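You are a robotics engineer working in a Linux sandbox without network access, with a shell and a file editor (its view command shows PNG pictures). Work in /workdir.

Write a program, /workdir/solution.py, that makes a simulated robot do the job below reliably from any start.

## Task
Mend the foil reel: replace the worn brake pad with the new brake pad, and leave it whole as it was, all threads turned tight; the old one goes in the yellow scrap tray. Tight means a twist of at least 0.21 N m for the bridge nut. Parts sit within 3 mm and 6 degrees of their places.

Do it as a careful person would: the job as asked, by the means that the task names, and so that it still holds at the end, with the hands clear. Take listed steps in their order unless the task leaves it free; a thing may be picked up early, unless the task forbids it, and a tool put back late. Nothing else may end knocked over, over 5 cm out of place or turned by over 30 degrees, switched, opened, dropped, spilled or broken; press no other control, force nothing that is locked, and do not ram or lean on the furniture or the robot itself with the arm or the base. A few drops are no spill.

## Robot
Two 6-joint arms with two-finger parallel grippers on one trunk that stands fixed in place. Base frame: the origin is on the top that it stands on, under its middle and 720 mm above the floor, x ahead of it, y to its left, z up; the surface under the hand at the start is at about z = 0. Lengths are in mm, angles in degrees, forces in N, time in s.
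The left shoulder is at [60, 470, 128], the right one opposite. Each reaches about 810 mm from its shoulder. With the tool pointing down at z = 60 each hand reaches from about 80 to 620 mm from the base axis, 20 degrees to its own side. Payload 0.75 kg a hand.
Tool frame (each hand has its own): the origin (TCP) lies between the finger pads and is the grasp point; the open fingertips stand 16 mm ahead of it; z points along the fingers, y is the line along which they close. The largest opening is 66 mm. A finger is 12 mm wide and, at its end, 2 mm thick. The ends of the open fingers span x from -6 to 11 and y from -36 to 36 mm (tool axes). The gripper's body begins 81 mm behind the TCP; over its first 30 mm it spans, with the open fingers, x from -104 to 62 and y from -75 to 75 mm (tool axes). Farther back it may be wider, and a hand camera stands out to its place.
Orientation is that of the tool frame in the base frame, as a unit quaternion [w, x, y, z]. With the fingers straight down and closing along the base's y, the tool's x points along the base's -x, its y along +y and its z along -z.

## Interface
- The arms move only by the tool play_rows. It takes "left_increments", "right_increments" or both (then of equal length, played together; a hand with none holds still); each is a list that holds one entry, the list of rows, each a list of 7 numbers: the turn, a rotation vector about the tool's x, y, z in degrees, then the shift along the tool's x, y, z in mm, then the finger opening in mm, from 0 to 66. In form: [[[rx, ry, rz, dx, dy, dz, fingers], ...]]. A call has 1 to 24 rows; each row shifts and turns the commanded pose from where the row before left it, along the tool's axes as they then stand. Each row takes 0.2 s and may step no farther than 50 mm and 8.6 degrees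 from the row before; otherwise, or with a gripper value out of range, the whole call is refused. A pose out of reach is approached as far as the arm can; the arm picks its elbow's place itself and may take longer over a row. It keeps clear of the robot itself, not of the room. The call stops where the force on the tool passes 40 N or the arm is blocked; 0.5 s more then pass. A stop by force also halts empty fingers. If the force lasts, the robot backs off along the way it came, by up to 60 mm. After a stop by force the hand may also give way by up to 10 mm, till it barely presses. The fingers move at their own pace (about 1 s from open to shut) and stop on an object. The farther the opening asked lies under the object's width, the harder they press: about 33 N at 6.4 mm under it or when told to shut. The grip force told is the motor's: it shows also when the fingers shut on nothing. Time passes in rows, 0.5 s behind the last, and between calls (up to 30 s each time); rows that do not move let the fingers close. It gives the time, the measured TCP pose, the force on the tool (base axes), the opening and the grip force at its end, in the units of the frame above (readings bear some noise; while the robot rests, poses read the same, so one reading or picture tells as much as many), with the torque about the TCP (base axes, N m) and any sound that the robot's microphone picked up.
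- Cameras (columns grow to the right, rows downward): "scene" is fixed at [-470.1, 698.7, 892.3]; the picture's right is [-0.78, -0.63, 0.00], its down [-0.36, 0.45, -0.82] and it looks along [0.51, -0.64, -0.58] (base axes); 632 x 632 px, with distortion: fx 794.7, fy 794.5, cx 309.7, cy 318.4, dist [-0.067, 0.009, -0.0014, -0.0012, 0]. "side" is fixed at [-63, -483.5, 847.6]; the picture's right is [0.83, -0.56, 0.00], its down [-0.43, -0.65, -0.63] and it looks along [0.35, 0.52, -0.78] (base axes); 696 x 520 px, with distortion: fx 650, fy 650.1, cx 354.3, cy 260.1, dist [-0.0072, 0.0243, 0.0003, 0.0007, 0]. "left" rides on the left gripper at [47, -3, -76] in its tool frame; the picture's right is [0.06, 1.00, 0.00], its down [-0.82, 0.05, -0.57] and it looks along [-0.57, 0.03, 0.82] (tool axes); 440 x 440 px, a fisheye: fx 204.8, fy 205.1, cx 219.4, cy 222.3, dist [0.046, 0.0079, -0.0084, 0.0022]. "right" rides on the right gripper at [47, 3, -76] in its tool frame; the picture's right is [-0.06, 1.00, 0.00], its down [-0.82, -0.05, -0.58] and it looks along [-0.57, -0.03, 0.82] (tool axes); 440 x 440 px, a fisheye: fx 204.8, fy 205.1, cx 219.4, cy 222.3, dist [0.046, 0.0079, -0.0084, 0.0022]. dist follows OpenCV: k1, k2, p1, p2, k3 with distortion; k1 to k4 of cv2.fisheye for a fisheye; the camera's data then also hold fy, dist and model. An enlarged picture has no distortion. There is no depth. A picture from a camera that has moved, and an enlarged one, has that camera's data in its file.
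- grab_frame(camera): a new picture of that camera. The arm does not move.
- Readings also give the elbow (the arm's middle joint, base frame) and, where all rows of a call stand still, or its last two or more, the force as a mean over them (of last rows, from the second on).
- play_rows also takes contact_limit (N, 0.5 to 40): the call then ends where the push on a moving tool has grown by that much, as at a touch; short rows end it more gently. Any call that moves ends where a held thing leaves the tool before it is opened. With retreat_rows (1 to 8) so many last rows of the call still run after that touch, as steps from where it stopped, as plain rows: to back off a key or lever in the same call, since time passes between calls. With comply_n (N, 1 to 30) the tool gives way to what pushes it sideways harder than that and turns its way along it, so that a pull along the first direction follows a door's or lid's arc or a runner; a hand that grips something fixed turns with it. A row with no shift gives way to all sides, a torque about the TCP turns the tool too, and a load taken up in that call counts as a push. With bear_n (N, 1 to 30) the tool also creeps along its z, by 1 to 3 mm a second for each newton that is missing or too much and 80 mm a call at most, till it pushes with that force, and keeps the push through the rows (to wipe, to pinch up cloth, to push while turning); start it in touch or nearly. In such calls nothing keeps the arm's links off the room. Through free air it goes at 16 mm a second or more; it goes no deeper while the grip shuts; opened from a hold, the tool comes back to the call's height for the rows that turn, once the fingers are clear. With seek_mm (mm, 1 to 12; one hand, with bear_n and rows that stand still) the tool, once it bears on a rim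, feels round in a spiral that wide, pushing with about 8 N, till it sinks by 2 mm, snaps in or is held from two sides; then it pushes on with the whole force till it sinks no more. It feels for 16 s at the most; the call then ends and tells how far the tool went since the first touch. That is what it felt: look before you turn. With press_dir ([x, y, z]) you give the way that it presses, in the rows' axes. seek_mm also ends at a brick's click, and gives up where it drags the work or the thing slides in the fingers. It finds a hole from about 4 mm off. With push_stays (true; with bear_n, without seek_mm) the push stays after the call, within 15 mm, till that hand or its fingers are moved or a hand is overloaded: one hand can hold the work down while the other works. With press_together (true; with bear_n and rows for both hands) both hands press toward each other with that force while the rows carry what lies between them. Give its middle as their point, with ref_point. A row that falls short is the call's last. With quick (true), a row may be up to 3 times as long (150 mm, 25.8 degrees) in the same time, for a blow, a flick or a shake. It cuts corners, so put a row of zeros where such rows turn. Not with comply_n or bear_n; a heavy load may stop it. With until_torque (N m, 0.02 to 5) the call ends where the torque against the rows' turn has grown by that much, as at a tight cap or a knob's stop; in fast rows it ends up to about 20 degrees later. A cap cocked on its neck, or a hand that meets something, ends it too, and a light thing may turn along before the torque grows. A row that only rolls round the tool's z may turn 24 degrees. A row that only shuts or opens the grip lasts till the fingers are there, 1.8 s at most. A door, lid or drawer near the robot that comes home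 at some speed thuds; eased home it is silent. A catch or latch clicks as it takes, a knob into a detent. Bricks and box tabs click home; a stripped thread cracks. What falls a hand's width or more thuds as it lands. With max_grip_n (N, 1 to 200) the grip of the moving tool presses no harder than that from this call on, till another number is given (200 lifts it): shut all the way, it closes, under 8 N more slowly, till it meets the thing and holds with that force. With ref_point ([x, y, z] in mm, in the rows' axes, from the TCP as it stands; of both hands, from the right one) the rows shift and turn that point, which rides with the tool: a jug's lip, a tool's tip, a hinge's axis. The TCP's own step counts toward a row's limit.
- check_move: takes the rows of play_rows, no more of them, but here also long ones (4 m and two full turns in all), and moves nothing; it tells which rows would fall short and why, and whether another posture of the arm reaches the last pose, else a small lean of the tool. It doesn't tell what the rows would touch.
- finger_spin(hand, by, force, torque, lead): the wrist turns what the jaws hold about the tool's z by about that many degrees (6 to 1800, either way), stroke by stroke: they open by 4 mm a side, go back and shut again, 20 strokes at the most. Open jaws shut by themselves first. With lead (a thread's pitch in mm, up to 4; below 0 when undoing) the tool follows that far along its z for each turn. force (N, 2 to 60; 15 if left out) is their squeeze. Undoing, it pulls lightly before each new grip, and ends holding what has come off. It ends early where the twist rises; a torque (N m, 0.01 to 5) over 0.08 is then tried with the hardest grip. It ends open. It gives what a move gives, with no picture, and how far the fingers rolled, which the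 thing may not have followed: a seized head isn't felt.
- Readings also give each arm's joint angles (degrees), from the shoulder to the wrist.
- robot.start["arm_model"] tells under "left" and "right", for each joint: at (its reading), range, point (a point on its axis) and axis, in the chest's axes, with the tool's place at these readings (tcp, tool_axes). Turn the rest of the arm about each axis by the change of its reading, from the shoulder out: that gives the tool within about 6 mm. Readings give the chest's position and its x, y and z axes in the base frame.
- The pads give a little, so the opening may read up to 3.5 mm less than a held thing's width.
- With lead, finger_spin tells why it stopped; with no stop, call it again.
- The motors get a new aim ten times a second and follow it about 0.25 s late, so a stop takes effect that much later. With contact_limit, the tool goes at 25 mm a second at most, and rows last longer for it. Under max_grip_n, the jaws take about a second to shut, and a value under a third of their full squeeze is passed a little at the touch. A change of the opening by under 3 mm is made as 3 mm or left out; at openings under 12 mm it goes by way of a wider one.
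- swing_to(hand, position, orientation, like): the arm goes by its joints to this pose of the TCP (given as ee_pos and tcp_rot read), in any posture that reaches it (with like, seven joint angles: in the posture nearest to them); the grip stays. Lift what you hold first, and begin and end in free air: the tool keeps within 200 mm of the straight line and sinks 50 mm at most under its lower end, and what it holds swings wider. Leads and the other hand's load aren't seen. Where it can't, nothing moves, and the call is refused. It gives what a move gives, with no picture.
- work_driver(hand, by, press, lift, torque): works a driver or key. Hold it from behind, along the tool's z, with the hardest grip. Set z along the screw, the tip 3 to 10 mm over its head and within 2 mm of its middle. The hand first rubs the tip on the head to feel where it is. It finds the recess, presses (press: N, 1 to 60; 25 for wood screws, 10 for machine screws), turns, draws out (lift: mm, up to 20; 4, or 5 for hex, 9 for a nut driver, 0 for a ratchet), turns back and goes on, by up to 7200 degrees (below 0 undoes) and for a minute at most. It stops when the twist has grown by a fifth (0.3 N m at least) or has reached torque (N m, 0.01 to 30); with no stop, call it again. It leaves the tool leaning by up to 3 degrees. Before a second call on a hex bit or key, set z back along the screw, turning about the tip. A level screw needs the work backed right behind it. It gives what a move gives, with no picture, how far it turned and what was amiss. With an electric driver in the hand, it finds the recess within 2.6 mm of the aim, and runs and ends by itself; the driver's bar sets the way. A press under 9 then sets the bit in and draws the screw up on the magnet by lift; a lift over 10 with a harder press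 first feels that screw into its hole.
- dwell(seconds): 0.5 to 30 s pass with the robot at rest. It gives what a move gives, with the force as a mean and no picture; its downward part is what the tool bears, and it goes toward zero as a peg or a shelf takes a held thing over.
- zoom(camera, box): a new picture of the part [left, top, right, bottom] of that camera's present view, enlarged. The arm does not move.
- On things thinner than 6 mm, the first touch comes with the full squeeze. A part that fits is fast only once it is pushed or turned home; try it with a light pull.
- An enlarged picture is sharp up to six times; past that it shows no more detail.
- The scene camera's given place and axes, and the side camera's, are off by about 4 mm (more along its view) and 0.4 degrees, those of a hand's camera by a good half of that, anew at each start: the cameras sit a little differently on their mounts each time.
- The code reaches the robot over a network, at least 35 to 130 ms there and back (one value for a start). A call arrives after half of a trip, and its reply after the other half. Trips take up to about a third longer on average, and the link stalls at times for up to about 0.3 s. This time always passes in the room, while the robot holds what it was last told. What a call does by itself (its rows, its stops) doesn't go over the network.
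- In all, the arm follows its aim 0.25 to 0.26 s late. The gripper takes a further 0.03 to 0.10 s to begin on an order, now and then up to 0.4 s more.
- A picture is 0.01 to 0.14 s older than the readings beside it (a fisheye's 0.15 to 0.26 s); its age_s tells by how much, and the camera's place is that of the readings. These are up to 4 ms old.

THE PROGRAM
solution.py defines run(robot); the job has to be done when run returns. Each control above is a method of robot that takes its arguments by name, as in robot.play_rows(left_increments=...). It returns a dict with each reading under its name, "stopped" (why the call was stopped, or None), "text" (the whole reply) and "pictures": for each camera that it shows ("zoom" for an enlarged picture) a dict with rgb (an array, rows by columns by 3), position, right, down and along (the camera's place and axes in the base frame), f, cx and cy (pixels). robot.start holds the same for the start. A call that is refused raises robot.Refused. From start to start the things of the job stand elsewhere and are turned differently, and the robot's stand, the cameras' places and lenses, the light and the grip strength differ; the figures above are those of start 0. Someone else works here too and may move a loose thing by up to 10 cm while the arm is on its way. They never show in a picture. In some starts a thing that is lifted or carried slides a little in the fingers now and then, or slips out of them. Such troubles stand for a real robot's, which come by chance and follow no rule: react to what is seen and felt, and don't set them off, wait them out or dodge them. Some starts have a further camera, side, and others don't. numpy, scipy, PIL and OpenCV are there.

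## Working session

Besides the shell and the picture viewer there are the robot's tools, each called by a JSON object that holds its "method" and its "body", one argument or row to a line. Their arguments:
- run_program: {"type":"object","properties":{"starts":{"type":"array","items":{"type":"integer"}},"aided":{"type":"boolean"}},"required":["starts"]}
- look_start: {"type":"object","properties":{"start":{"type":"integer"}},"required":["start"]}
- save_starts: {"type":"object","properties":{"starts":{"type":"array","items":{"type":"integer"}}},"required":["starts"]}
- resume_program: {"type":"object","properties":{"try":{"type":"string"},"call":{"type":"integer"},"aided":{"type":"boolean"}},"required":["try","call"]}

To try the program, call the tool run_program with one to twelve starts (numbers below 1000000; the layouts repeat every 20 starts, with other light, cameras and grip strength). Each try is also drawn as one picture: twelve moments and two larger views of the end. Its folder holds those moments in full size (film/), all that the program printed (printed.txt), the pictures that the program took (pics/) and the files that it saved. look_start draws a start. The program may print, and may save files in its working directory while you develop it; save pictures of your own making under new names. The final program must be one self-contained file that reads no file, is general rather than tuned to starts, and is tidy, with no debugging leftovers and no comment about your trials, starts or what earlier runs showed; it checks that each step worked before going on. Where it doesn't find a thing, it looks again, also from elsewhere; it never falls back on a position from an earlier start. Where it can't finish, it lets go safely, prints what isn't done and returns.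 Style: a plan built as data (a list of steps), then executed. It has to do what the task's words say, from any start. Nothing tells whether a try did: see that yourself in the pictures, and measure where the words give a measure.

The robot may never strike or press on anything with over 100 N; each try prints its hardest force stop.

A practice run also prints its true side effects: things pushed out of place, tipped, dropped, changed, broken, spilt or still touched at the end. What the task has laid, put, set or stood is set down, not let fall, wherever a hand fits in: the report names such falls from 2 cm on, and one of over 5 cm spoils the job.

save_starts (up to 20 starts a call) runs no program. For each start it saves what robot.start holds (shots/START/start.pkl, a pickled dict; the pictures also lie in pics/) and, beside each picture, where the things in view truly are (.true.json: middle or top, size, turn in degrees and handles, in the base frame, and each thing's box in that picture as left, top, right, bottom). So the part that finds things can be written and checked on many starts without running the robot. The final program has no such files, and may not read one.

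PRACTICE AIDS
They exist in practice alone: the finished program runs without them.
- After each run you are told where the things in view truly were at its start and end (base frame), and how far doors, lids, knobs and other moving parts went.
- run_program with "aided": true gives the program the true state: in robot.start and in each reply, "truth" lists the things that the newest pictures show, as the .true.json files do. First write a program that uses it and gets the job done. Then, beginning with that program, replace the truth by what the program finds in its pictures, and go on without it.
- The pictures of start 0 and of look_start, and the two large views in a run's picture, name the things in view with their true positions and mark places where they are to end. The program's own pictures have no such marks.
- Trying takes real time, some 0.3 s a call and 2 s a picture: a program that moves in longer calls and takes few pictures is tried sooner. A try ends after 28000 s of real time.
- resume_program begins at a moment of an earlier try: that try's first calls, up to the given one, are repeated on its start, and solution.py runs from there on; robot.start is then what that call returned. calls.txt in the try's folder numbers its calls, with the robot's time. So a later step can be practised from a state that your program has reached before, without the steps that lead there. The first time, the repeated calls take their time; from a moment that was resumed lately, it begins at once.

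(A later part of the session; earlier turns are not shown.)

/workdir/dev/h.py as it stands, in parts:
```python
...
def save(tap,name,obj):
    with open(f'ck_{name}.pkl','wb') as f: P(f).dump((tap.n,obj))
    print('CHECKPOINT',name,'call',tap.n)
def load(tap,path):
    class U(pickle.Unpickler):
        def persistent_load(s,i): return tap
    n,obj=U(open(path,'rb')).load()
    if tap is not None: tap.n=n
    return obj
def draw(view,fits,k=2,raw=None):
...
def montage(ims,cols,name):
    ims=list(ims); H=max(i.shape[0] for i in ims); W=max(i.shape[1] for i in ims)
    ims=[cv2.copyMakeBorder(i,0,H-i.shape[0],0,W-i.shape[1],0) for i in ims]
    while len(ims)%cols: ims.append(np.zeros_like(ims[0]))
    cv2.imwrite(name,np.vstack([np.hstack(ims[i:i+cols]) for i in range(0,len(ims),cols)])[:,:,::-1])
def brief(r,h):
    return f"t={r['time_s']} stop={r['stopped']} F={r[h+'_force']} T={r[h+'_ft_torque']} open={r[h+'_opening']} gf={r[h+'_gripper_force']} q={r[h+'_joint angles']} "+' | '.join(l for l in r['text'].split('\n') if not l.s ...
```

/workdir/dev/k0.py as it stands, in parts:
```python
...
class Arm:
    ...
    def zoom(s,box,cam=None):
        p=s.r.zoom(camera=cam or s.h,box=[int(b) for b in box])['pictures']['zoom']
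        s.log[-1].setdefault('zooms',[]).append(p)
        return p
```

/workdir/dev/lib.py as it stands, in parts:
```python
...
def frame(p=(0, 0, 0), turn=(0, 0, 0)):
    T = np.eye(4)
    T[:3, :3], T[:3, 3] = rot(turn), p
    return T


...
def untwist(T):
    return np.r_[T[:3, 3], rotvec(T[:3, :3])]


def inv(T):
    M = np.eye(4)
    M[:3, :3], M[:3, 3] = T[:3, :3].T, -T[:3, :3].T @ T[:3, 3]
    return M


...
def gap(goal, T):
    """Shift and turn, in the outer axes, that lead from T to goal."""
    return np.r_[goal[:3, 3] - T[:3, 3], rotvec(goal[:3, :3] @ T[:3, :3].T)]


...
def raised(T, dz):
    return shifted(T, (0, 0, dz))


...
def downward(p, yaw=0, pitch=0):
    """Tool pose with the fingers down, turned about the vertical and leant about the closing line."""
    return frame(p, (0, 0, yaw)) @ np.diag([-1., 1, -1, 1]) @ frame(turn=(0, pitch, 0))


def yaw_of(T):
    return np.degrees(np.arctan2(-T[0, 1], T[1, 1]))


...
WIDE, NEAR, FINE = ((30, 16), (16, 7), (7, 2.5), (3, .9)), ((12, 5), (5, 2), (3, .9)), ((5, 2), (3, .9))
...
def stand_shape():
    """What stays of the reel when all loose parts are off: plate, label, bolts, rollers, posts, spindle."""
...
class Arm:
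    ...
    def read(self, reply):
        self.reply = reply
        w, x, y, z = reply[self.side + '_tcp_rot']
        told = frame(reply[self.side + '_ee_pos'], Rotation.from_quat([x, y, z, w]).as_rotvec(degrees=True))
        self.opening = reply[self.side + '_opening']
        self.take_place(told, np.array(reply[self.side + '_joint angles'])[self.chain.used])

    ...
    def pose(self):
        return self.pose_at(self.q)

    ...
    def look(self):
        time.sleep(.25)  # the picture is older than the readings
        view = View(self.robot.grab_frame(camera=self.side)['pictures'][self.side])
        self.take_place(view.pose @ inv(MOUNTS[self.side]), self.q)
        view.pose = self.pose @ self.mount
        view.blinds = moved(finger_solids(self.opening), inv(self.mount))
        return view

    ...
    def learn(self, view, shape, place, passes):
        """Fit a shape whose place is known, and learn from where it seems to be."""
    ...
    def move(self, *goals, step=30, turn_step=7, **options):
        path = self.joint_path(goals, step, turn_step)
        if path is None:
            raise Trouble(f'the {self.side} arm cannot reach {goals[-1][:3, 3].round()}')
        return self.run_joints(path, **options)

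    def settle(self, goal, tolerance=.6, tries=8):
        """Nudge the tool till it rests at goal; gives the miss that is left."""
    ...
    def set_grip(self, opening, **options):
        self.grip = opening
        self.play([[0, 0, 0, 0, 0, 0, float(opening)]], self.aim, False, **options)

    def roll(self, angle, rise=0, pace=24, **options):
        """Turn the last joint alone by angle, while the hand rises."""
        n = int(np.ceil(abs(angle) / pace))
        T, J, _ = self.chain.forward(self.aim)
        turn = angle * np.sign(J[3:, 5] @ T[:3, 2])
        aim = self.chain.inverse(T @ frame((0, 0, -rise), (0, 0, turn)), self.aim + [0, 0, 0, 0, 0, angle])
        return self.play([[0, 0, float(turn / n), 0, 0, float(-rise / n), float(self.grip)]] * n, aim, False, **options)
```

```bash
cd /workdir; grep -n "^==" runs/012_start6/tap.txt | sed -n '46,56p'; sed -n '172,178p' runs/012_start6/calls.txt; cat > solution.py <<'E'
import sys,re; sys.path.insert(0,'/workdir/dev')
from lib import *; from h import *
def run(robot):
    robot=Tap(robot); A,W=load(robot,'/workdir/runs/012_start6/ck_snug.pkl'); a=A['right']; ims=[]; robot.n=175
    a.read(robot.start); a.aim=a.q+a.trail
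    at=W[:3,3]+[0,-80,0]
    def goal(z): return downward(at+[0,0,z],yaw_of(a.pose))
    def nut():
        a.look(); return [(t['centre'],t['yaw']) for t in robot.truth if 'nut' in t['name'] and t['centre'][1]<0]
    a.roll(130,-.4)
    for i in range(26):
        a.roll(4); print(i,round(a.aim[5]-a.q[5],1),a.q[5].round(1),a.reply['right_ft_torque'],a.opening,untwist(inv(a.pose)@goal(140))[:3],nut(),brief(a.reply,'right').split(']')[-1])
        if a.opening<23: break
E
```

```text
831:== 169 play_rows {'right_increments': 1} stopped=None
854:== 170 play_rows {'right_increments': 14, 'until_torque': 0.2} stopped=None
875:== 171 grab_frame {'camera': 'right'} stopped=None
877:== 172 play_rows {'right_increments': 1} stopped=None
900:== 173 play_rows {'right_increments': 1} stopped=None
921:== 174 play_rows {'right_increments': 14} stopped=None
942:== 175 play_rows {'right_increments': 1} stopped=None
965:== 176 play_rows {'right_increments': 14, 'until_torque': 0.2} stopped=stopped in row 11 (right hand): the torque grew by the amount asked; the commanded pose is now the measured one
987:== 177 grab_frame {'camera': 'right'} stopped=None
989:== 178 play_rows {'right_increments': 1} stopped=None
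1010:== 179 grab_frame {'camera': 'right'} stopped=None
172 219.0 s play_rows
173 219.8 s play_rows
174 223.4 s play_rows
175 225.0 s play_rows
176 227.7 s play_rows
177 228.1 s grab_frame
178 228.9 s play_rows
```

{"method": "resume_program", "body": {
  "try": "runs/012_start6",
  "call": 175,
  "aided": true
}}

```text
start 6: the program ran to its end; ended at 260 s after 53 calls; force stops 0; side effects: fr nut1 is still touched; picture: runs/013_start6/film.png
truly, at the start (base frame, mm): new brake pad middle [230.0, 193.0, 5.0], turned 107.0 degrees; reel hub middle [230.0, 0.0, 54.0], turned -90.0 degrees; narrow foil roll middle [230.0, 0.0, 57.0], turned -90.0 degrees; reel flange middle [230.0, 0.0, 89.0], turned -90.0 degrees; brake spring middle [230.0, 0.0, 104.0], turned -90.0 degrees; bridge bar middle [230.0, 0.0, 117.0], turned -90.0 degrees; bridge nut middle [230.0, 80.0, 129.0], turned -90.0 degrees; bridge nut middle [230.0, -80.0, 129.0], turned -90.0 degrees; worn brake pad middle [230.0, 0.0, 23.0], turned -90.0 degrees; yellow scrap tray top [123.0, -226.0, 4.0], turned -109.0 degrees; leaflet middle [420.0, 75.0, 133.0], turned -80.0 degrees; yellow scrap tray middle [123.0, -226.0, 14.0], turned -109.0 degrees
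truly, at the end (base frame, mm): new brake pad middle [230.0, 193.0, 5.0], turned 107.0 degrees; reel hub middle [230.0, 0.0, 54.0], turned -90.0 degrees; narrow foil roll middle [230.0, 0.0, 57.0], turned -90.0 degrees; reel flange middle [230.0, 0.0, 89.0], turned -90.0 degrees; brake spring middle [230.0, 0.0, 104.0], turned -90.0 degrees; bridge bar middle [230.0, 0.0, 117.0], turned -90.0 degrees; bridge nut middle [230.0, 80.0, 129.0], turned -90.0 degrees; bridge nut middle [230.0, -80.0, 128.0], turned 41.0 degrees; worn brake pad middle [230.0, 0.0, 23.0], turned -90.0 degrees; yellow scrap tray top [123.0, -226.0, 4.0], turned -109.0 degrees; yellow scrap tray middle [123.0, -226.0, 14.0], turned -109.0 degrees; leaflet middle [420.0, 75.0, 133.0], turned -80.0 degrees
0 0.3 -31.0 [-0.06, 0.29, 0.08] 26.2 [ 0.6  -0.57 -0.92] [([230.0, -80.0, 129.0], 113.0)]  
1 0.4 -27.1 [-0.18, 0.16, 0.11] 26.2 [ 0.54 -0.51 -0.93] [([230.0, -80.0, 129.0], 109.0)]  
2 0.0 -22.8 [-0.11, 0.15, 0.09] 26.2 [ 0.52 -0.55 -1.01] [([230.0, -80.0, 129.0], 104.0)]  
3 -0.1 -18.7 [-0.05, 0.36, 0.09] 26.2 [ 0.48 -0.59 -1.02] [([230.0, -80.0, 129.0], 100.0)]  
4 0.1 -14.8 [-0.06, 0.26, 0.1] 26.2 [ 0.45 -0.52 -1.02] [([230.0, -80.0, 129.0], 97.0)]  
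5 0.0 -10.8 [-0.01, 0.33, 0.11] 26.2 [ 0.4  -0.55 -1.02] [([230.0, -80.0, 129.0], 92.0)]  
6 0.1 -6.9 [-0.01, 0.38, 0.13] 26.2 [ 0.4  -0.48 -1.01] [([230.0, -80.0, 129.0], 88.0)]  
7 0.0 -2.8 [-0.1, 0.15, 0.12] 26.2 [ 0.37 -0.51 -1.01] [([230.0, -80.0, 129.0], 85.0)]  
8 0.3 1.0 [-0.23, 0.05, 0.12] 26.2 [ 0.33 -0.53 -1.01] [([230.0, -80.0, 129.0], 81.0)]  
9 0.5 4.8 [-0.04, -0.12, 0.12] 26.2 [ 0.3  -0.56 -1.12] [([230.0, -80.0, 129.0], 77.0)]  
10 0.4 8.9 [-0.22, -0.02, 0.12] 26.2 [ 0.22 -0.42 -1.12] [([230.0, -80.0, 129.0], 73.0)]  
11 0.3 12.9 [-0.22, -0.09, 0.09] 26.2 [ 0.2  -0.46 -1.09] [([230.0, -80.0, 129.0], 69.0)]  
12 0.4 16.8 [-0.14, -0.09, 0.14] 26.2 [ 0.17 -0.46 -1.11] [([230.0, -80.0, 129.0], 65.0)]  
13 0.7 20.6 [-0.22, -0.13, 0.17] 26.2 [ 0.14 -0.33 -1.11] [([230.0, -80.0, 129.0], 61.0)]  
14 0.7 24.5 [-0.14, -0.08, 0.27] 26.2 [ 0.12 -0.34 -1.1 ] [([230.0, -80.0, 128.0], 57.0)]  
15 0.8 28.4 [-0.06, -0.08, 0.3] 26.2 [ 0.1  -0.34 -1.12] [([230.0, -80.0, 128.0], 53.0)]  
16 0.8 32.4 [-0.08, -0.17, 0.36] 26.2 [ 0.02 -0.26 -1.12] [([230.0, -80.0, 128.0], 49.0)]  
17 1.2 36.1 [-0.06, 0.04, 0.5] 26.2 [ 0.   -0.26 -1.22] [([230.0, -80.0, 128.0], 46.0)]  
18 1.4 39.8 [0.1, -0.11, 0.57] 26.2 [-0.37 -0.21 -1.12] [([230.0, -80.0, 128.0], 43.0)]  
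19 1.4 43.9 [0.13, -0.11, 0.59] 26.2 [-0.92 -0.17 -1.14] [([230.0, -80.0, 128.0], 42.0)]  
20 1.4 47.8 [0.02, -0.01, 0.55] 26.6 [-1.68 -0.02 -1.17] [([230.0, -80.0, 128.0], 42.0)]  
21 0.8 52.5 [0.02, 0.07, 0.5] 26.9 [-2.64 -0.21 -1.28] [([230.0, -80.0, 128.0], 41.0)]  
22 0.8 56.4 [0.11, -0.09, 0.22] 26.6 [-3.51 -0.36 -1.22] [([230.0, -80.0, 128.0], 41.0)]  
23 0.4 60.8 [0.02, 0.14, 0.21] 26.2 [-4.72 -0.41 -1.14] [([230.0, -80.0, 128.0], 41.0)]  
24 0.8 64.5 [0.04, 0.13, 0.36] 25.9 [-5.33 -0.13 -1.15] [([230.0, -80.0, 128.0], 41.0)]  
25 0.7 68.5 [-0.02, 0.12, 0.44] 25.9 [-6.26 -0.13 -1.08] [([230.0, -80.0, 128.0], 41.0)]
```

```bash
cd /workdir; cat > solution.py <<'E'
import sys,re; sys.path.insert(0,'/workdir/dev')
from lib import *; from h import *
def run(robot):
    robot=Tap(robot); A,W=load(robot,'/workdir/runs/010_start6/ck_atnut.pkl'); a=A['right']; ims=[]
    a.trail=a.aim-a.q-(a.play-a.SLACK); del a.play
    at=W[:3,3]+[0,-80,0]; LEAN=12
    def goal(z,roll=None):
        G=downward(at+[0,0,z],0,LEAN)@frame((0,0,-10))
        if roll is None: x=G[:3,:3].T@a.pose[:3,0]; roll=np.degrees(np.arctan2(x[1],x[0]))
        return G@frame(turn=(0,0,roll))
    def nut():
        ims.append(draw(a.look(),[],1)); return [(t['centre'],t['yaw'],t['tilt']) for t in robot.truth if 'nut' in t['name'] and t['centre'][1]<0]
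    z=130.5
    print(goal(z,0)[:3,2]); a.move(raised(a.pose,4),goal(z+3,0),step=5); a.settle(goal(z,0),.8,4); q0=a.q[5]
    a.set_grip(20); a.roll(-40); print('loosen',a.reply['right_ft_torque'],nut())
    for i in range(9):
        a.set_grip(40); a.roll(165-a.q[5]); e=gap(a.pose,goal(z)); s=a.settle(goal(z),1.,3)
        a.set_grip(20,max_grip_n=10); print(i,'back',e[:3],round(s,1),a.opening,a.reply['right_gripper_force'])
        for k in range(2):
            ok=a.roll(-150+0*k,.5); print('      ',gap(a.pose,goal(z))[:3],a.opening,a.reply['right_force'],a.reply['stopped'])
        print('    ',nut())
        if a.opening<22: break
        p=a.pose; a.move(raised(p,3),step=2,free=False); up=a.pose[2,3]-p[2,3]; print('   pull',round(up,2))
        if up>2: break
        z+=1.; a.move(p,free=False)
    a.move(raised(a.pose,15),step=3); print(nut())
    montage(ims,4,'m.png')
E
```

```text
(no output)
```

{"method": "resume_program", "body": {
  "try": "runs/010_start6",
  "call": 57,
  "aided": true
}}

```text
start 6: the program ran to its end; ended at 184 s after 89 calls; force stops 0; side effects: fr nut1 is still touched; picture: runs/014_start6/film.png
truly, at the start (base frame, mm): new brake pad middle [230.0, 193.0, 5.0], turned 107.0 degrees; reel hub middle [230.0, 0.0, 54.0], turned -90.0 degrees; narrow foil roll middle [230.0, 0.0, 57.0], turned -90.0 degrees; reel flange middle [230.0, 0.0, 89.0], turned -90.0 degrees; brake spring middle [230.0, 0.0, 104.0], turned -90.0 degrees; bridge bar middle [230.0, 0.0, 117.0], turned -90.0 degrees; bridge nut middle [230.0, 80.0, 129.0], turned -90.0 degrees; bridge nut middle [230.0, -80.0, 129.0], turned -90.0 degrees; worn brake pad middle [230.0, 0.0, 23.0], turned -90.0 degrees; yellow scrap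 tray top [123.0, -226.0, 4.0], turned -109.0 degrees; leaflet middle [420.0, 75.0, 133.0], turned -80.0 degrees; yellow scrap tray middle [123.0, -226.0, 14.0], turned -109.0 degrees
truly, at the end (base frame, mm): new brake pad middle [230.0, 193.0, 5.0], turned 107.0 degrees; reel hub middle [230.0, 0.0, 54.0], turned -90.0 degrees; narrow foil roll middle [230.0, 0.0, 57.0], turned -90.0 degrees; reel flange middle [230.0, 0.0, 89.0], turned -90.0 degrees; brake spring middle [230.0, 0.0, 104.0], turned -90.0 degrees; bridge bar middle [230.0, 0.0, 117.0], turned -90.0 degrees; bridge nut middle [230.0, 80.0, 129.0], turned -90.0 degrees; bridge nut middle [234.0, -80.0, 156.0], turned -178.0 degrees; worn brake pad middle [230.0, 0.0, 23.0], turned -90.0 degrees; yellow scrap tray top [123.0, -226.0, 4.0], turned -109.0 degrees; yellow scrap tray middle [123.0, -226.0, 14.0], turned -109.0 degrees; leaflet middle [420.0, 75.0, 133.0], turned -80.0 degrees
[-0.21  0.   -0.98]
loosen [-0.41, -0.29, -0.11] [([230.0, -80.0, 129.0], -51.0, 0)]
0 back [-1.35  0.4   1.56] 0.7 30.4 8.4
       [-0.04  0.27  0.71] 27.6 [-1.9, 1.1, 4.0] None
       [0.46 0.27 0.63] 26.9 [-2.5, -0.3, 0.2] None
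     [([230.0, -80.0, 130.0], -122.0, 0)]
   pull 0.31
1 back [ 2.83 -2.22 -0.02] 0.5 30.1 7.8
       [-1.54 -0.81  0.16] 27.6 [-2.3, -5.0, 0.6] None
       [0.35 0.4  0.38] 26.9 [-2.2, -4.6, -0.4] None
     [([230.0, -80.0, 131.0], 177.0, 0)]
   pull 0.63
2 back [ 0.19 -1.63 -0.23] 0.9 28.0 8.0
       [-0.04  0.28  0.7 ] 27.6 [0.5, 5.4, -0.3] None
       [0.26 0.4  1.11] 27.3 [-0.4, 0.7, -4.6] None
     [([230.0, -80.0, 132.0], 117.0, 0)]
   pull 1.31
3 back [ 2.22 -1.61  1.06] 0.4 28.0 8.3
       [-0.24  0.24  0.62] 27.6 [-4.9, -7.2, -0.3] None
       [-0.35  0.23  0.78] 26.9 [-4.2, -6.5, -0.1] None
     [([230.0, -80.0, 133.0], 58.0, 0)]
   pull 0.47
4 back [ 2.39 -0.69  0.03] 0.4 28.0 8.5
       [-0.15  0.32 -0.19] 27.6 [0.7, 2.7, 0.1] None
       [0.06 0.24 0.33] 26.9 [1.2, 0.7, -2.7] None
     [([230.0, -80.0, 134.0], -3.0, 0)]
   pull 1.62
5 back [ 1.09 -1.29 -0.49] 0.8 28.0 8.5
       [-1.15 -0.46 -0.43] 27.6 [-2.5, -7.5, -1.2] None
       [0.15 0.37 0.42] 26.9 [-1.3, -1.6, 2.0] None
     [([230.0, -80.0, 135.0], -63.0, 0)]
   pull 0.56
6 back [ 1.68 -0.63 -0.69] 0.8 28.3 8.3
       [-0.04  0.05  1.2 ] 27.6 [2.4, 5.6, -0.6] None
       [0.46 0.26 1.43] 26.9 [0.8, 3.1, -5.4] None
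     [([230.0, -80.0, 136.0], -122.0, 0)]
   pull 0.14
7 back [3.06 1.42 4.11] 1.0 28.0 9.3
       [0.35 0.2  2.11] 26.9 [-4.0, -2.3, -6.3] None
       [0.34 0.84 3.44] 26.9 [-2.4, -2.6, -3.7] None
     [([231.0, -80.0, 139.0], -178.0, 6)]
   pull 3.98
[([234.0, -80.0, 156.0], -178.0, 6)]
```

```bash
cd /workdir; cat > dev/x1.py <<'E'
from lib import *; from h import *
shots=[]
def snap(a,tag,robot):
    v=a.look(); shots.append(dict(tag=tag,view=v,pose=a.pose,mount=a.mount,opening=a.opening,truth=robot.truth,side=a.side,pic=robot.pic)); return v
def tr(robot,n): return [(t['centre'],t['yaw'],t['tilt']) for t in robot.truth if n in t['name']]
def undo(robot,a,at):
    z=140.5
    def goal(): return downward(at+[0,0,z],yaw_of(a.pose))
    a.set_grip(40); a.move(downward(at+[0,0,160]),check=True); a.settle(downward(at+[0,0,160]),1,3); a.move(goal(),step=6)
    for i in range(10):
        a.set_grip(40); a.roll(165-a.q[5]); a.settle(goal(),1.2,2)
        a.set_grip(20,max_grip_n=200); a.roll(-330,1.1); z=min(z+1.1,147.5)
        if i>=5:
            p=a.pose; a.move(raised(p,4),step=2,free=False); up=a.pose[2,3]-p[2,3]; print('   pull',i,round(up,2))
            if up>2.5: break
            a.move(p,free=False)
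    a.move(raised(a.pose,25),step=6); a.roll(60-a.q[5])
def down(a,G,over=3):
    a.move(raised(G,25)); a.settle(raised(G,25),1,3); a.move(raised(G,-over),step=5,free=False); print('  down',gap(a.pose,G)[:3])
E
cat > solution.py <<'E'
import sys,re; sys.path.insert(0,'/workdir/dev')
from x1 import *
def run(robot):
    robot=Tap(robot); A,W=load(robot,'/workdir/runs/010_start6/ck_atnut.pkl'); c=W[:3,3]
    for a in A.values(): a.trail=a.aim-a.q-(a.play-a.SLACK); del a.play
    for a,spot in ((A['right'],(170,-345)),(A['left'],(150,290))):
        undo(robot,a,c+[0,80*a.sign,0]); snap(a,'nut held',robot)
        a.move(downward([*spot,175])); down(a,downward([*spot,18.5])); a.set_grip(45); snap(a,'nut down',robot)
        a.move(downward([*spot,60]),step=10); snap(a,'nut table',robot); a.move(downward([200,330*a.sign,200])); snap(a,'nut far',robot); print(tr(robot,'nut'))
    save(robot,'nuts',(A,W))
    a=A['right']; S=stand_shape(); a.set_grip(50)
    G=downward(c+[0,0,129],90); a.move(raised(G,50),check=True); f=a.learn(snap(a,'bar on',robot),S,W,FINE); a.settle(raised(G,30)); a.move(G,step=6); a.settle(G,.8,3); snap(a,'bar open',robot)
    a.set_grip(20); print('bar grip',a.opening,gap(a.pose,G)); a.move(raised(G,25),step=3); print('bar up',gap(a.pose,raised(G,25)),a.reply['right_force']); snap(a,'bar held',robot); print(tr(robot,'bar'))
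    a.move(raised(G,40),downward([330,-290,170],90)); snap(a,'bar held2',robot); down(a,downward([330,-290,17.5],90)); a.set_grip(50); a.move(downward([330,-290,70],90),step=10); snap(a,'bar table',robot);print(tr(robot,'bar'))
    a.move(downward([330,-290,180],90)); snap(a,'bar far',robot)
    for yaw in (0,90): a.move(downward(c+[0,0,160],yaw)); f=a.learn(snap(a,'stack',robot),S,W,FINE); print(f.support); a.zoom=robot.zoom(camera='right',box=[160,90,280,210])
    del a.zoom
    save(robot,'bar',(A,W))
    pickle.dump(shots,open('shots.pkl','wb')); montage([draw(s['view'],[],1) for s in shots],4,'m.png')
E
```

```text
(no output)
```

{"method": "resume_program", "body": {
  "try": "runs/010_start6",
  "call": 57,
  "aided": true
}}

```text
start 6: the program ran to its end; ended at 305 s after 170 calls; force stops 6, the hardest at 52 N; side effects: none; picture: runs/015_start6/film.png
truly, at the start (base frame, mm): new brake pad middle [230.0, 193.0, 5.0], turned 107.0 degrees; reel hub middle [230.0, 0.0, 54.0], turned -90.0 degrees; narrow foil roll middle [230.0, 0.0, 57.0], turned -90.0 degrees; reel flange middle [230.0, 0.0, 89.0], turned -90.0 degrees; brake spring middle [230.0, 0.0, 104.0], turned -90.0 degrees; bridge bar middle [230.0, 0.0, 117.0], turned -90.0 degrees; bridge nut middle [230.0, 80.0, 129.0], turned -90.0 degrees; bridge nut middle [230.0, -80.0, 129.0], turned -90.0 degrees; worn brake pad middle [230.0, 0.0, 23.0], turned -90.0 degrees; yellow scrap tray top [123.0, -226.0, 4.0], turned -109.0 degrees; leaflet middle [420.0, 75.0, 133.0], turned -80.0 degrees; yellow scrap tray middle [123.0, -226.0, 14.0], turned -109.0 degrees
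truly, at the end (base frame, mm): new brake pad middle [230.0, 193.0, 5.0], turned 107.0 degrees; reel hub middle [230.0, 0.0, 54.0], turned -90.0 degrees; narrow foil roll middle [230.0, 0.0, 57.0], turned -90.0 degrees; reel flange middle [230.0, 0.0, 89.0], turned -90.0 degrees; brake spring middle [230.0, 0.0, 104.0], turned -90.0 degrees; bridge bar middle [230.0, 0.0, 117.0], turned -90.0 degrees; bridge nut middle [230.0, 80.0, 128.0], turned -115.0 degrees; bridge nut middle [166.0, -345.0, 7.0], turned -166.0 degrees; worn brake pad middle [230.0, 0.0, 23.0], turned -90.0 degrees; yellow scrap tray top [123.0, -226.0, 4.0], turned -109.0 degrees; leaflet middle [420.0, 75.0, 133.0], turned -80.0 degrees; yellow scrap tray middle [123.0, -226.0, 14.0], turned -109.0 degrees
   pull 5 0.1
   pull 6 3.39
  down [-0.89 -0.81 16.83]
[([230.0, 80.0, 129.0], -90.0, 0), ([166.0, -345.0, 7.0], -166.0, 0)]
   pull 5 1.8
   pull 6 1.51
   pull 7 2.39
   pull 8 2.9
  down [-1.59  1.27 -0.75]
[([230.0, 80.0, 128.0], -115.0, 0), ([166.0, -345.0, 7.0], -166.0, 0)]
CHECKPOINT nuts call 195
bar grip 29.7 [-0.91  0.22  1.23 -0.05  0.24 -0.08]
bar up [ -1.09  -0.62 -17.93  -1.68   0.54  -0.1 ] [-2.2, -6.8, -25.1]
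[([230.0, 0.0, 118.0], -90.0, 1)]
  down [ 0.69 -1.02 -0.03]
[([230.0, 0.0, 117.0], -90.0, 0)]
0.48166588695782375
0.48792361355395875
CHECKPOINT bar call 227
```

```bash
cd /workdir; grep "^==" runs/015_start6/tap.txt | grep -v "stopped=None" | cut -c1-260; grep "^==" runs/015_start6/tap.txt | sed -n '58,100p' | cut -c1-120
```

```text
== 128 play_rows {'left_increments': 14} stopped=stopped in row 11 (left hand): the held thing left the tool; the commanded pose is now the measured one
== 133 play_rows {'left_increments': 14} stopped=stopped in row 6 (left hand): the held thing left the tool; the commanded pose is now the measured one
== 141 play_rows {'left_increments': 14} stopped=stopped in row 12 (left hand): the force on the tool passed its limit at 48 N (the readings are from after the stop); the commanded pose is now the measured one
== 142 play_rows {'left_increments': 1} stopped=stopped in row 1 (left hand): the force on the tool passed its limit at 47 N (the readings are from after the stop); the commanded pose is now the measured one
== 143 play_rows {'left_increments': 1} stopped=stopped in row 1 (left hand): the force on the tool passed its limit at 52 N (the readings are from after the stop); the commanded pose is now the measured one
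== 151 play_rows {'left_increments': 14} stopped=stopped in row 4 (left hand): the held thing left the tool; the commanded pose is now the measured one
== 155 play_rows {'left_increments': 1} stopped=stopped in row 1 (left hand): the force on the tool passed its limit at 40 N (the readings are from after the stop); the commanded pose is now the measured one
== 165 play_rows {'left_increments': 14} stopped=stopped in row 5 (left hand): the held thing left the tool; the commanded pose is now the measured one
== 171 play_rows {'left_increments': 1} stopped=stopped in row 1 (left hand): the force on the tool passed its limit at 48 N (the readings are from after the stop); the commanded pose is now the measured one
== 179 play_rows {'left_increments': 1} stopped=stopped in row 1 (left hand): the force on the tool passed its limit at 50 N (the readings are from after the stop); the commanded pose is now the measured one
== 212 play_rows {'right_increments': 13} stopped=stopped in row 3 (right hand): the held thing left the tool; the commanded pose is now the measured one
== 115 grab_frame {'camera': 'right'} stopped=None
== 116 play_rows {'left_increments': 1} stopped=None
== 117 check_move {'left_increments': 9} stopped=None
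== 118 play_rows {'left_increments': 9} stopped=None
== 119 play_rows {'left_increments': 1} stopped=None
== 120 play_rows {'left_increments': 1} stopped=None
== 121 play_rows {'left_increments': 1} stopped=None
== 122 play_rows {'left_increments': 4} stopped=None
== 123 play_rows {'left_increments': 1} stopped=None
== 124 play_rows {'left_increments': 5} stopped=None
== 125 play_rows {'left_increments': 1} stopped=None
== 126 play_rows {'left_increments': 1} stopped=None
== 127 play_rows {'left_increments': 1, 'max_grip_n': 200} stopped=None
== 128 play_rows {'left_increments': 14} stopped=stopped in row 11 (left hand): the held thing left the tool; the comman
== 129 play_rows {'left_increments': 1} stopped=None
== 130 play_rows {'left_increments': 11} stopped=None
== 131 play_rows {'left_increments': 1} stopped=None
== 132 play_rows {'left_increments': 1, 'max_grip_n': 200} stopped=None
== 133 play_rows {'left_increments': 14} stopped=stopped in row 6 (left hand): the held thing left the tool; the command
== 134 play_rows {'left_increments': 1} stopped=None
== 135 play_rows {'left_increments': 5} stopped=None
== 136 play_rows {'left_increments': 1} stopped=None
== 137 play_rows {'left_increments': 1} stopped=None
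== 138 play_rows {'left_increments': 1, 'max_grip_n': 200} stopped=None
== 139 play_rows {'left_increments': 14} stopped=None
== 140 play_rows {'left_increments': 1} stopped=None
== 141 play_rows {'left_increments': 14} stopped=stopped in row 12 (left hand): the force on the tool passed its limit a
== 142 play_rows {'left_increments': 1} stopped=stopped in row 1 (left hand): the force on the tool passed its limit at 
== 143 play_rows {'left_increments': 1} stopped=stopped in row 1 (left hand): the force on the tool passed its limit at 
== 144 play_rows {'left_increments': 1, 'max_grip_n': 200} stopped=None
== 145 play_rows {'left_increments': 14} stopped=None
== 146 play_rows {'left_increments': 1} stopped=None
== 147 play_rows {'left_increments': 15} stopped=None
== 148 play_rows {'left_increments': 1} stopped=None
== 149 play_rows {'left_increments': 1} stopped=None
== 150 play_rows {'left_increments': 1, 'max_grip_n': 200} stopped=None
== 151 play_rows {'left_increments': 14} stopped=stopped in row 4 (left hand): the held thing left the tool; the command
== 152 play_rows {'left_increments': 1} stopped=None
== 153 play_rows {'left_increments': 4} stopped=None
== 154 play_rows {'left_increments': 1} stopped=None
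== 155 play_rows {'left_increments': 1} stopped=stopped in row 1 (left hand): the force on the tool passed its limit at 
== 156 play_rows {'left_increments': 1, 'max_grip_n': 200} stopped=None
== 157 play_rows {'left_increments': 14} stopped=None
```

View /workdir/runs/015_start6/m.png

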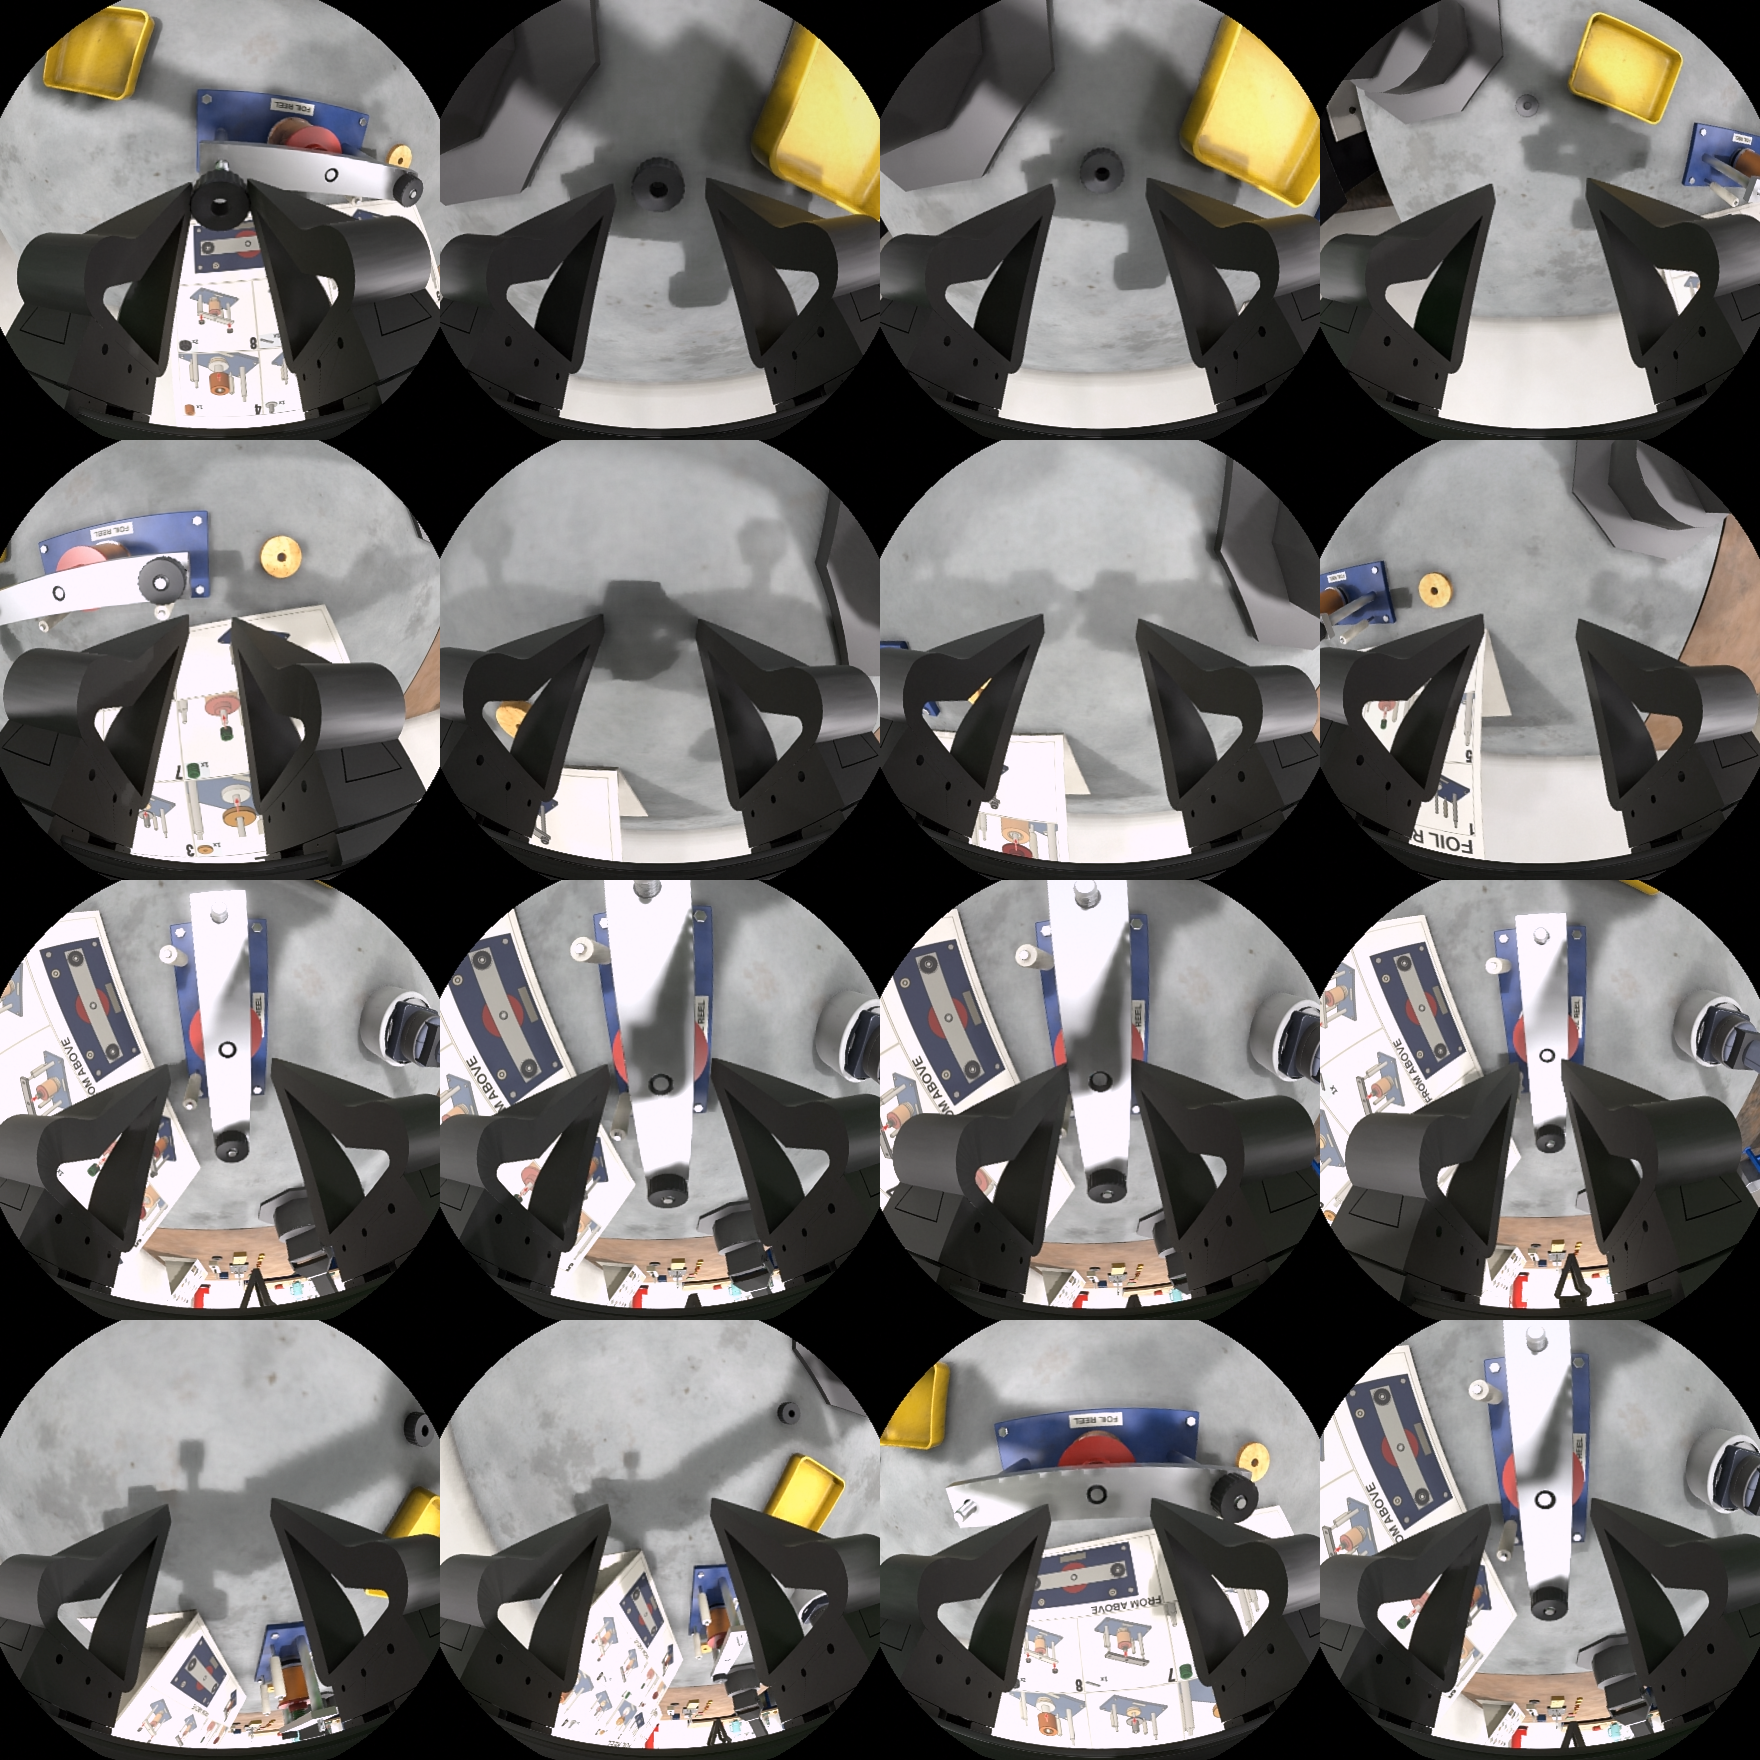

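```bash
cd /workdir; awk '/^== 10[5-9] /,/^== 111/' runs/015_start6/tap.txt | grep -v "^left\|chest\|elbow\|allow" | head -70
```

```text
== 105 grab_frame {'camera': 'right'} stopped=None
taken
== 106 play_rows {'right_increments': 10} stopped=None
time_s: 138.6
right_ee_pos: [164.9, -347.3, 176.2]
right_tcp_rot: [-0.019, 0.006, 1.0, 0.014]
right_force: [2.0, 2.9, 2.2]
right_ft_torque: [0.02, -0.12, -0.06]
right_opening: 26.2
right_gripper_force: 32.4
right_joint angles: [46.2, -37.7, 0.0, 132.7, 2.7, 85.4, 46.6]
== 107 play_rows {'right_increments': 5} stopped=None
time_s: 140.2
right_ee_pos: [167.6, -347.3, 44.8]
right_tcp_rot: [-0.023, 0.016, 1.0, 0.006]
right_force: [0.3, 1.6, 2.5]
right_ft_torque: [-0.11, 0.01, -0.01]
right_opening: 26.2
right_gripper_force: 32.4
right_joint angles: [45.8, -24.8, 0.0, 151.9, 3.0, 54.2, 45.9]
== 108 play_rows {'right_increments': 1} stopped=None
time_s: 141.0
right_ee_pos: [167.2, -348.2, 41.2]
right_tcp_rot: [-0.022, 0.016, 1.0, 0.002]
right_force: [1.5, -0.9, 2.6]
right_ft_torque: [-0.05, 0.11, 0.04]
right_opening: 26.2
right_gripper_force: 31.9
right_joint angles: [46.2, -24.1, 0.0, 152.3, 2.5, 53.4, 46.4]
== 109 play_rows {'right_increments': 6} stopped=None
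time_s: 142.3
right_ee_pos: [166.4, -348.9, 33.8]
right_tcp_rot: [-0.024, 0.017, 1.0, 0.001]
right_force: [0.9, 0.2, 2.0]
right_ft_torque: [-0.12, 0.06, 0.06]
right_opening: 26.2
right_gripper_force: 32.4
right_joint angles: [46.2, -22.8, 0.0, 153.2, 2.6, 51.4, 46.4]
right hand out of reach, approached as far as the arm can: row 3 (row 3: the arm would meet the robot's body; short by 4.0 mm and 0.0 degrees)
== 110 play_rows {'right_increments': 1} stopped=None
time_s: 143.3
right_ee_pos: [165.7, -347.8, 33.9]
right_tcp_rot: [-0.024, 0.017, 1.0, 0.002]
right_force: [1.0, 1.8, 0.3]
right_mean force: [0.77, 1.04, 0.99]
right_ft_torque: [-0.28, 0.08, 0.04]
right_opening: 44.4
right_gripper_force: 0.1
right_joint angles: [46.4, -22.8, 0.0, 153.2, 2.8, 51.3, 46.6]
== 111 grab_frame {'camera': 'right'} stopped=None
```

```bash
cd /workdir; python - <<'E'
p='dev/x1.py'; s=open(p).read()
s=s.replace("a.roll(165-a.q[5])","a.roll(-165*a.sign-a.q[5])").replace("a.roll(-330,1.1)","a.roll(330*a.sign,1.1)")
open(p,'w').write(s)
E
cat > solution.py <<'E'
import sys,re; sys.path.insert(0,'/workdir/dev')
from x1 import *
def run(robot):
    robot=Tap(robot); A,W=load(robot,'/workdir/runs/015_start6/ck_nuts.pkl'); c=W[:3,3]
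    for a,spot in ((A['left'],(140,220)),):
        undo(robot,a,c+[0,80*a.sign,0]); snap(a,'nut held',robot)
        a.move(downward([*spot,175])); down(a,downward([*spot,18.5])); a.set_grip(45); snap(a,'nut down',robot)
        a.move(downward([*spot,60]),step=10); snap(a,'nut table',robot); a.move(downward([200,330*a.sign,200])); snap(a,'nut far',robot); print(tr(robot,'nut'))
    save(robot,'nuts',(A,W))
    a=A['right']; S=stand_shape(); a.set_grip(50)
    G=downward(c+[0,0,129],90); a.move(raised(G,50),check=True); f=a.learn(snap(a,'bar on',robot),S,W,FINE); a.settle(raised(G,30)); a.move(G,step=6); a.settle(G,.8,3); snap(a,'bar open',robot)
    a.set_grip(20); print('bar grip',a.opening,gap(a.pose,G)); a.move(raised(G,25),step=3); print('bar up',gap(a.pose,raised(G,25)),a.reply['right_force']); snap(a,'bar held',robot); print(tr(robot,'bar'))
    a.move(raised(G,40),downward([350,-300,170],90)); snap(a,'bar held2',robot); down(a,downward([350,-300,17.5],90)); a.set_grip(50); a.move(downward([350,-300,70],90),step=10); snap(a,'bar table',robot);print(tr(robot,'bar'))
    a.move(downward([350,-300,180],90)); snap(a,'bar far',robot)
    for yaw in (0,90): a.move(downward(c+[0,0,160],yaw)); f=a.learn(snap(a,'stack',robot),S,W,FINE); print(f.support); robot.zoom(camera='right',box=[160,90,280,210])
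    save(robot,'bar',(A,W))
    pickle.dump(shots,open('shots.pkl','wb')); montage([draw(s['view'],[],1) for s in shots],4,'m.png')
E
```

```text
(no output)
```

{"method": "resume_program", "body": {
  "try": "runs/015_start6",
  "call": 195,
  "aided": true
}}

```text
start 6: the program ran to its end; ended at 444 s after 122 calls; force stops 13, the hardest at 54 N; side effects: none; picture: runs/016_start6/film.png
truly, at the start (base frame, mm): new brake pad middle [230.0, 193.0, 5.0], turned 107.0 degrees; reel hub middle [230.0, 0.0, 54.0], turned -90.0 degrees; narrow foil roll middle [230.0, 0.0, 57.0], turned -90.0 degrees; reel flange middle [230.0, 0.0, 89.0], turned -90.0 degrees; brake spring middle [230.0, 0.0, 104.0], turned -90.0 degrees; bridge bar middle [230.0, 0.0, 117.0], turned -90.0 degrees; bridge nut middle [230.0, 80.0, 129.0], turned -90.0 degrees; bridge nut middle [230.0, -80.0, 129.0], turned -90.0 degrees; worn brake pad middle [230.0, 0.0, 23.0], turned -90.0 degrees; yellow scrap tray top [123.0, -226.0, 4.0], turned -109.0 degrees; leaflet middle [420.0, 75.0, 133.0], turned -80.0 degrees; yellow scrap tray middle [123.0, -226.0, 14.0], turned -109.0 degrees
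truly, at the end (base frame, mm): new brake pad middle [230.0, 193.0, 5.0], turned 107.0 degrees; reel hub middle [230.0, 0.0, 54.0], turned -90.0 degrees; narrow foil roll middle [230.0, 0.0, 57.0], turned -90.0 degrees; reel flange middle [230.0, 0.0, 89.0], turned -90.0 degrees; brake spring middle [230.0, 0.0, 104.0], turned -90.0 degrees; bridge bar middle [230.0, 0.0, 117.0], turned -90.0 degrees; bridge nut middle [230.0, 80.0, 128.0], turned -111.0 degrees; bridge nut middle [169.0, -345.0, 7.0], turned -165.0 degrees; worn brake pad middle [230.0, 0.0, 23.0], turned -90.0 degrees; yellow scrap tray top [123.0, -226.0, 4.0], turned -109.0 degrees; leaflet middle [420.0, 75.0, 133.0], turned -80.0 degrees; yellow scrap tray middle [123.0, -226.0, 14.0], turned -109.0 degrees
   pull 5 0.38
   pull 6 1.78
   pull 7 1.1
   pull 8 2.38
   pull 9 2.68
  down [20.25 -3.15 -0.86]
[([230.0, 80.0, 128.0], -111.0, 0), ([169.0, -345.0, 7.0], -165.0, 0)]
CHECKPOINT nuts call 285
bar grip 29.7 [-0.87 -0.4  -1.56  0.11  0.4   0.03]
bar up [ -0.78  -0.07 -24.11  -1.36   0.71   0.28] [-3.5, -7.8, -32.5]
[([230.0, 0.0, 119.0], -90.0, 2)]
  down [ 1.44 -0.17 -0.04]
[([230.0, 0.0, 117.0], -90.0, 0)]
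0.45007188883875343
0.5132870801816916
CHECKPOINT bar call 317
```

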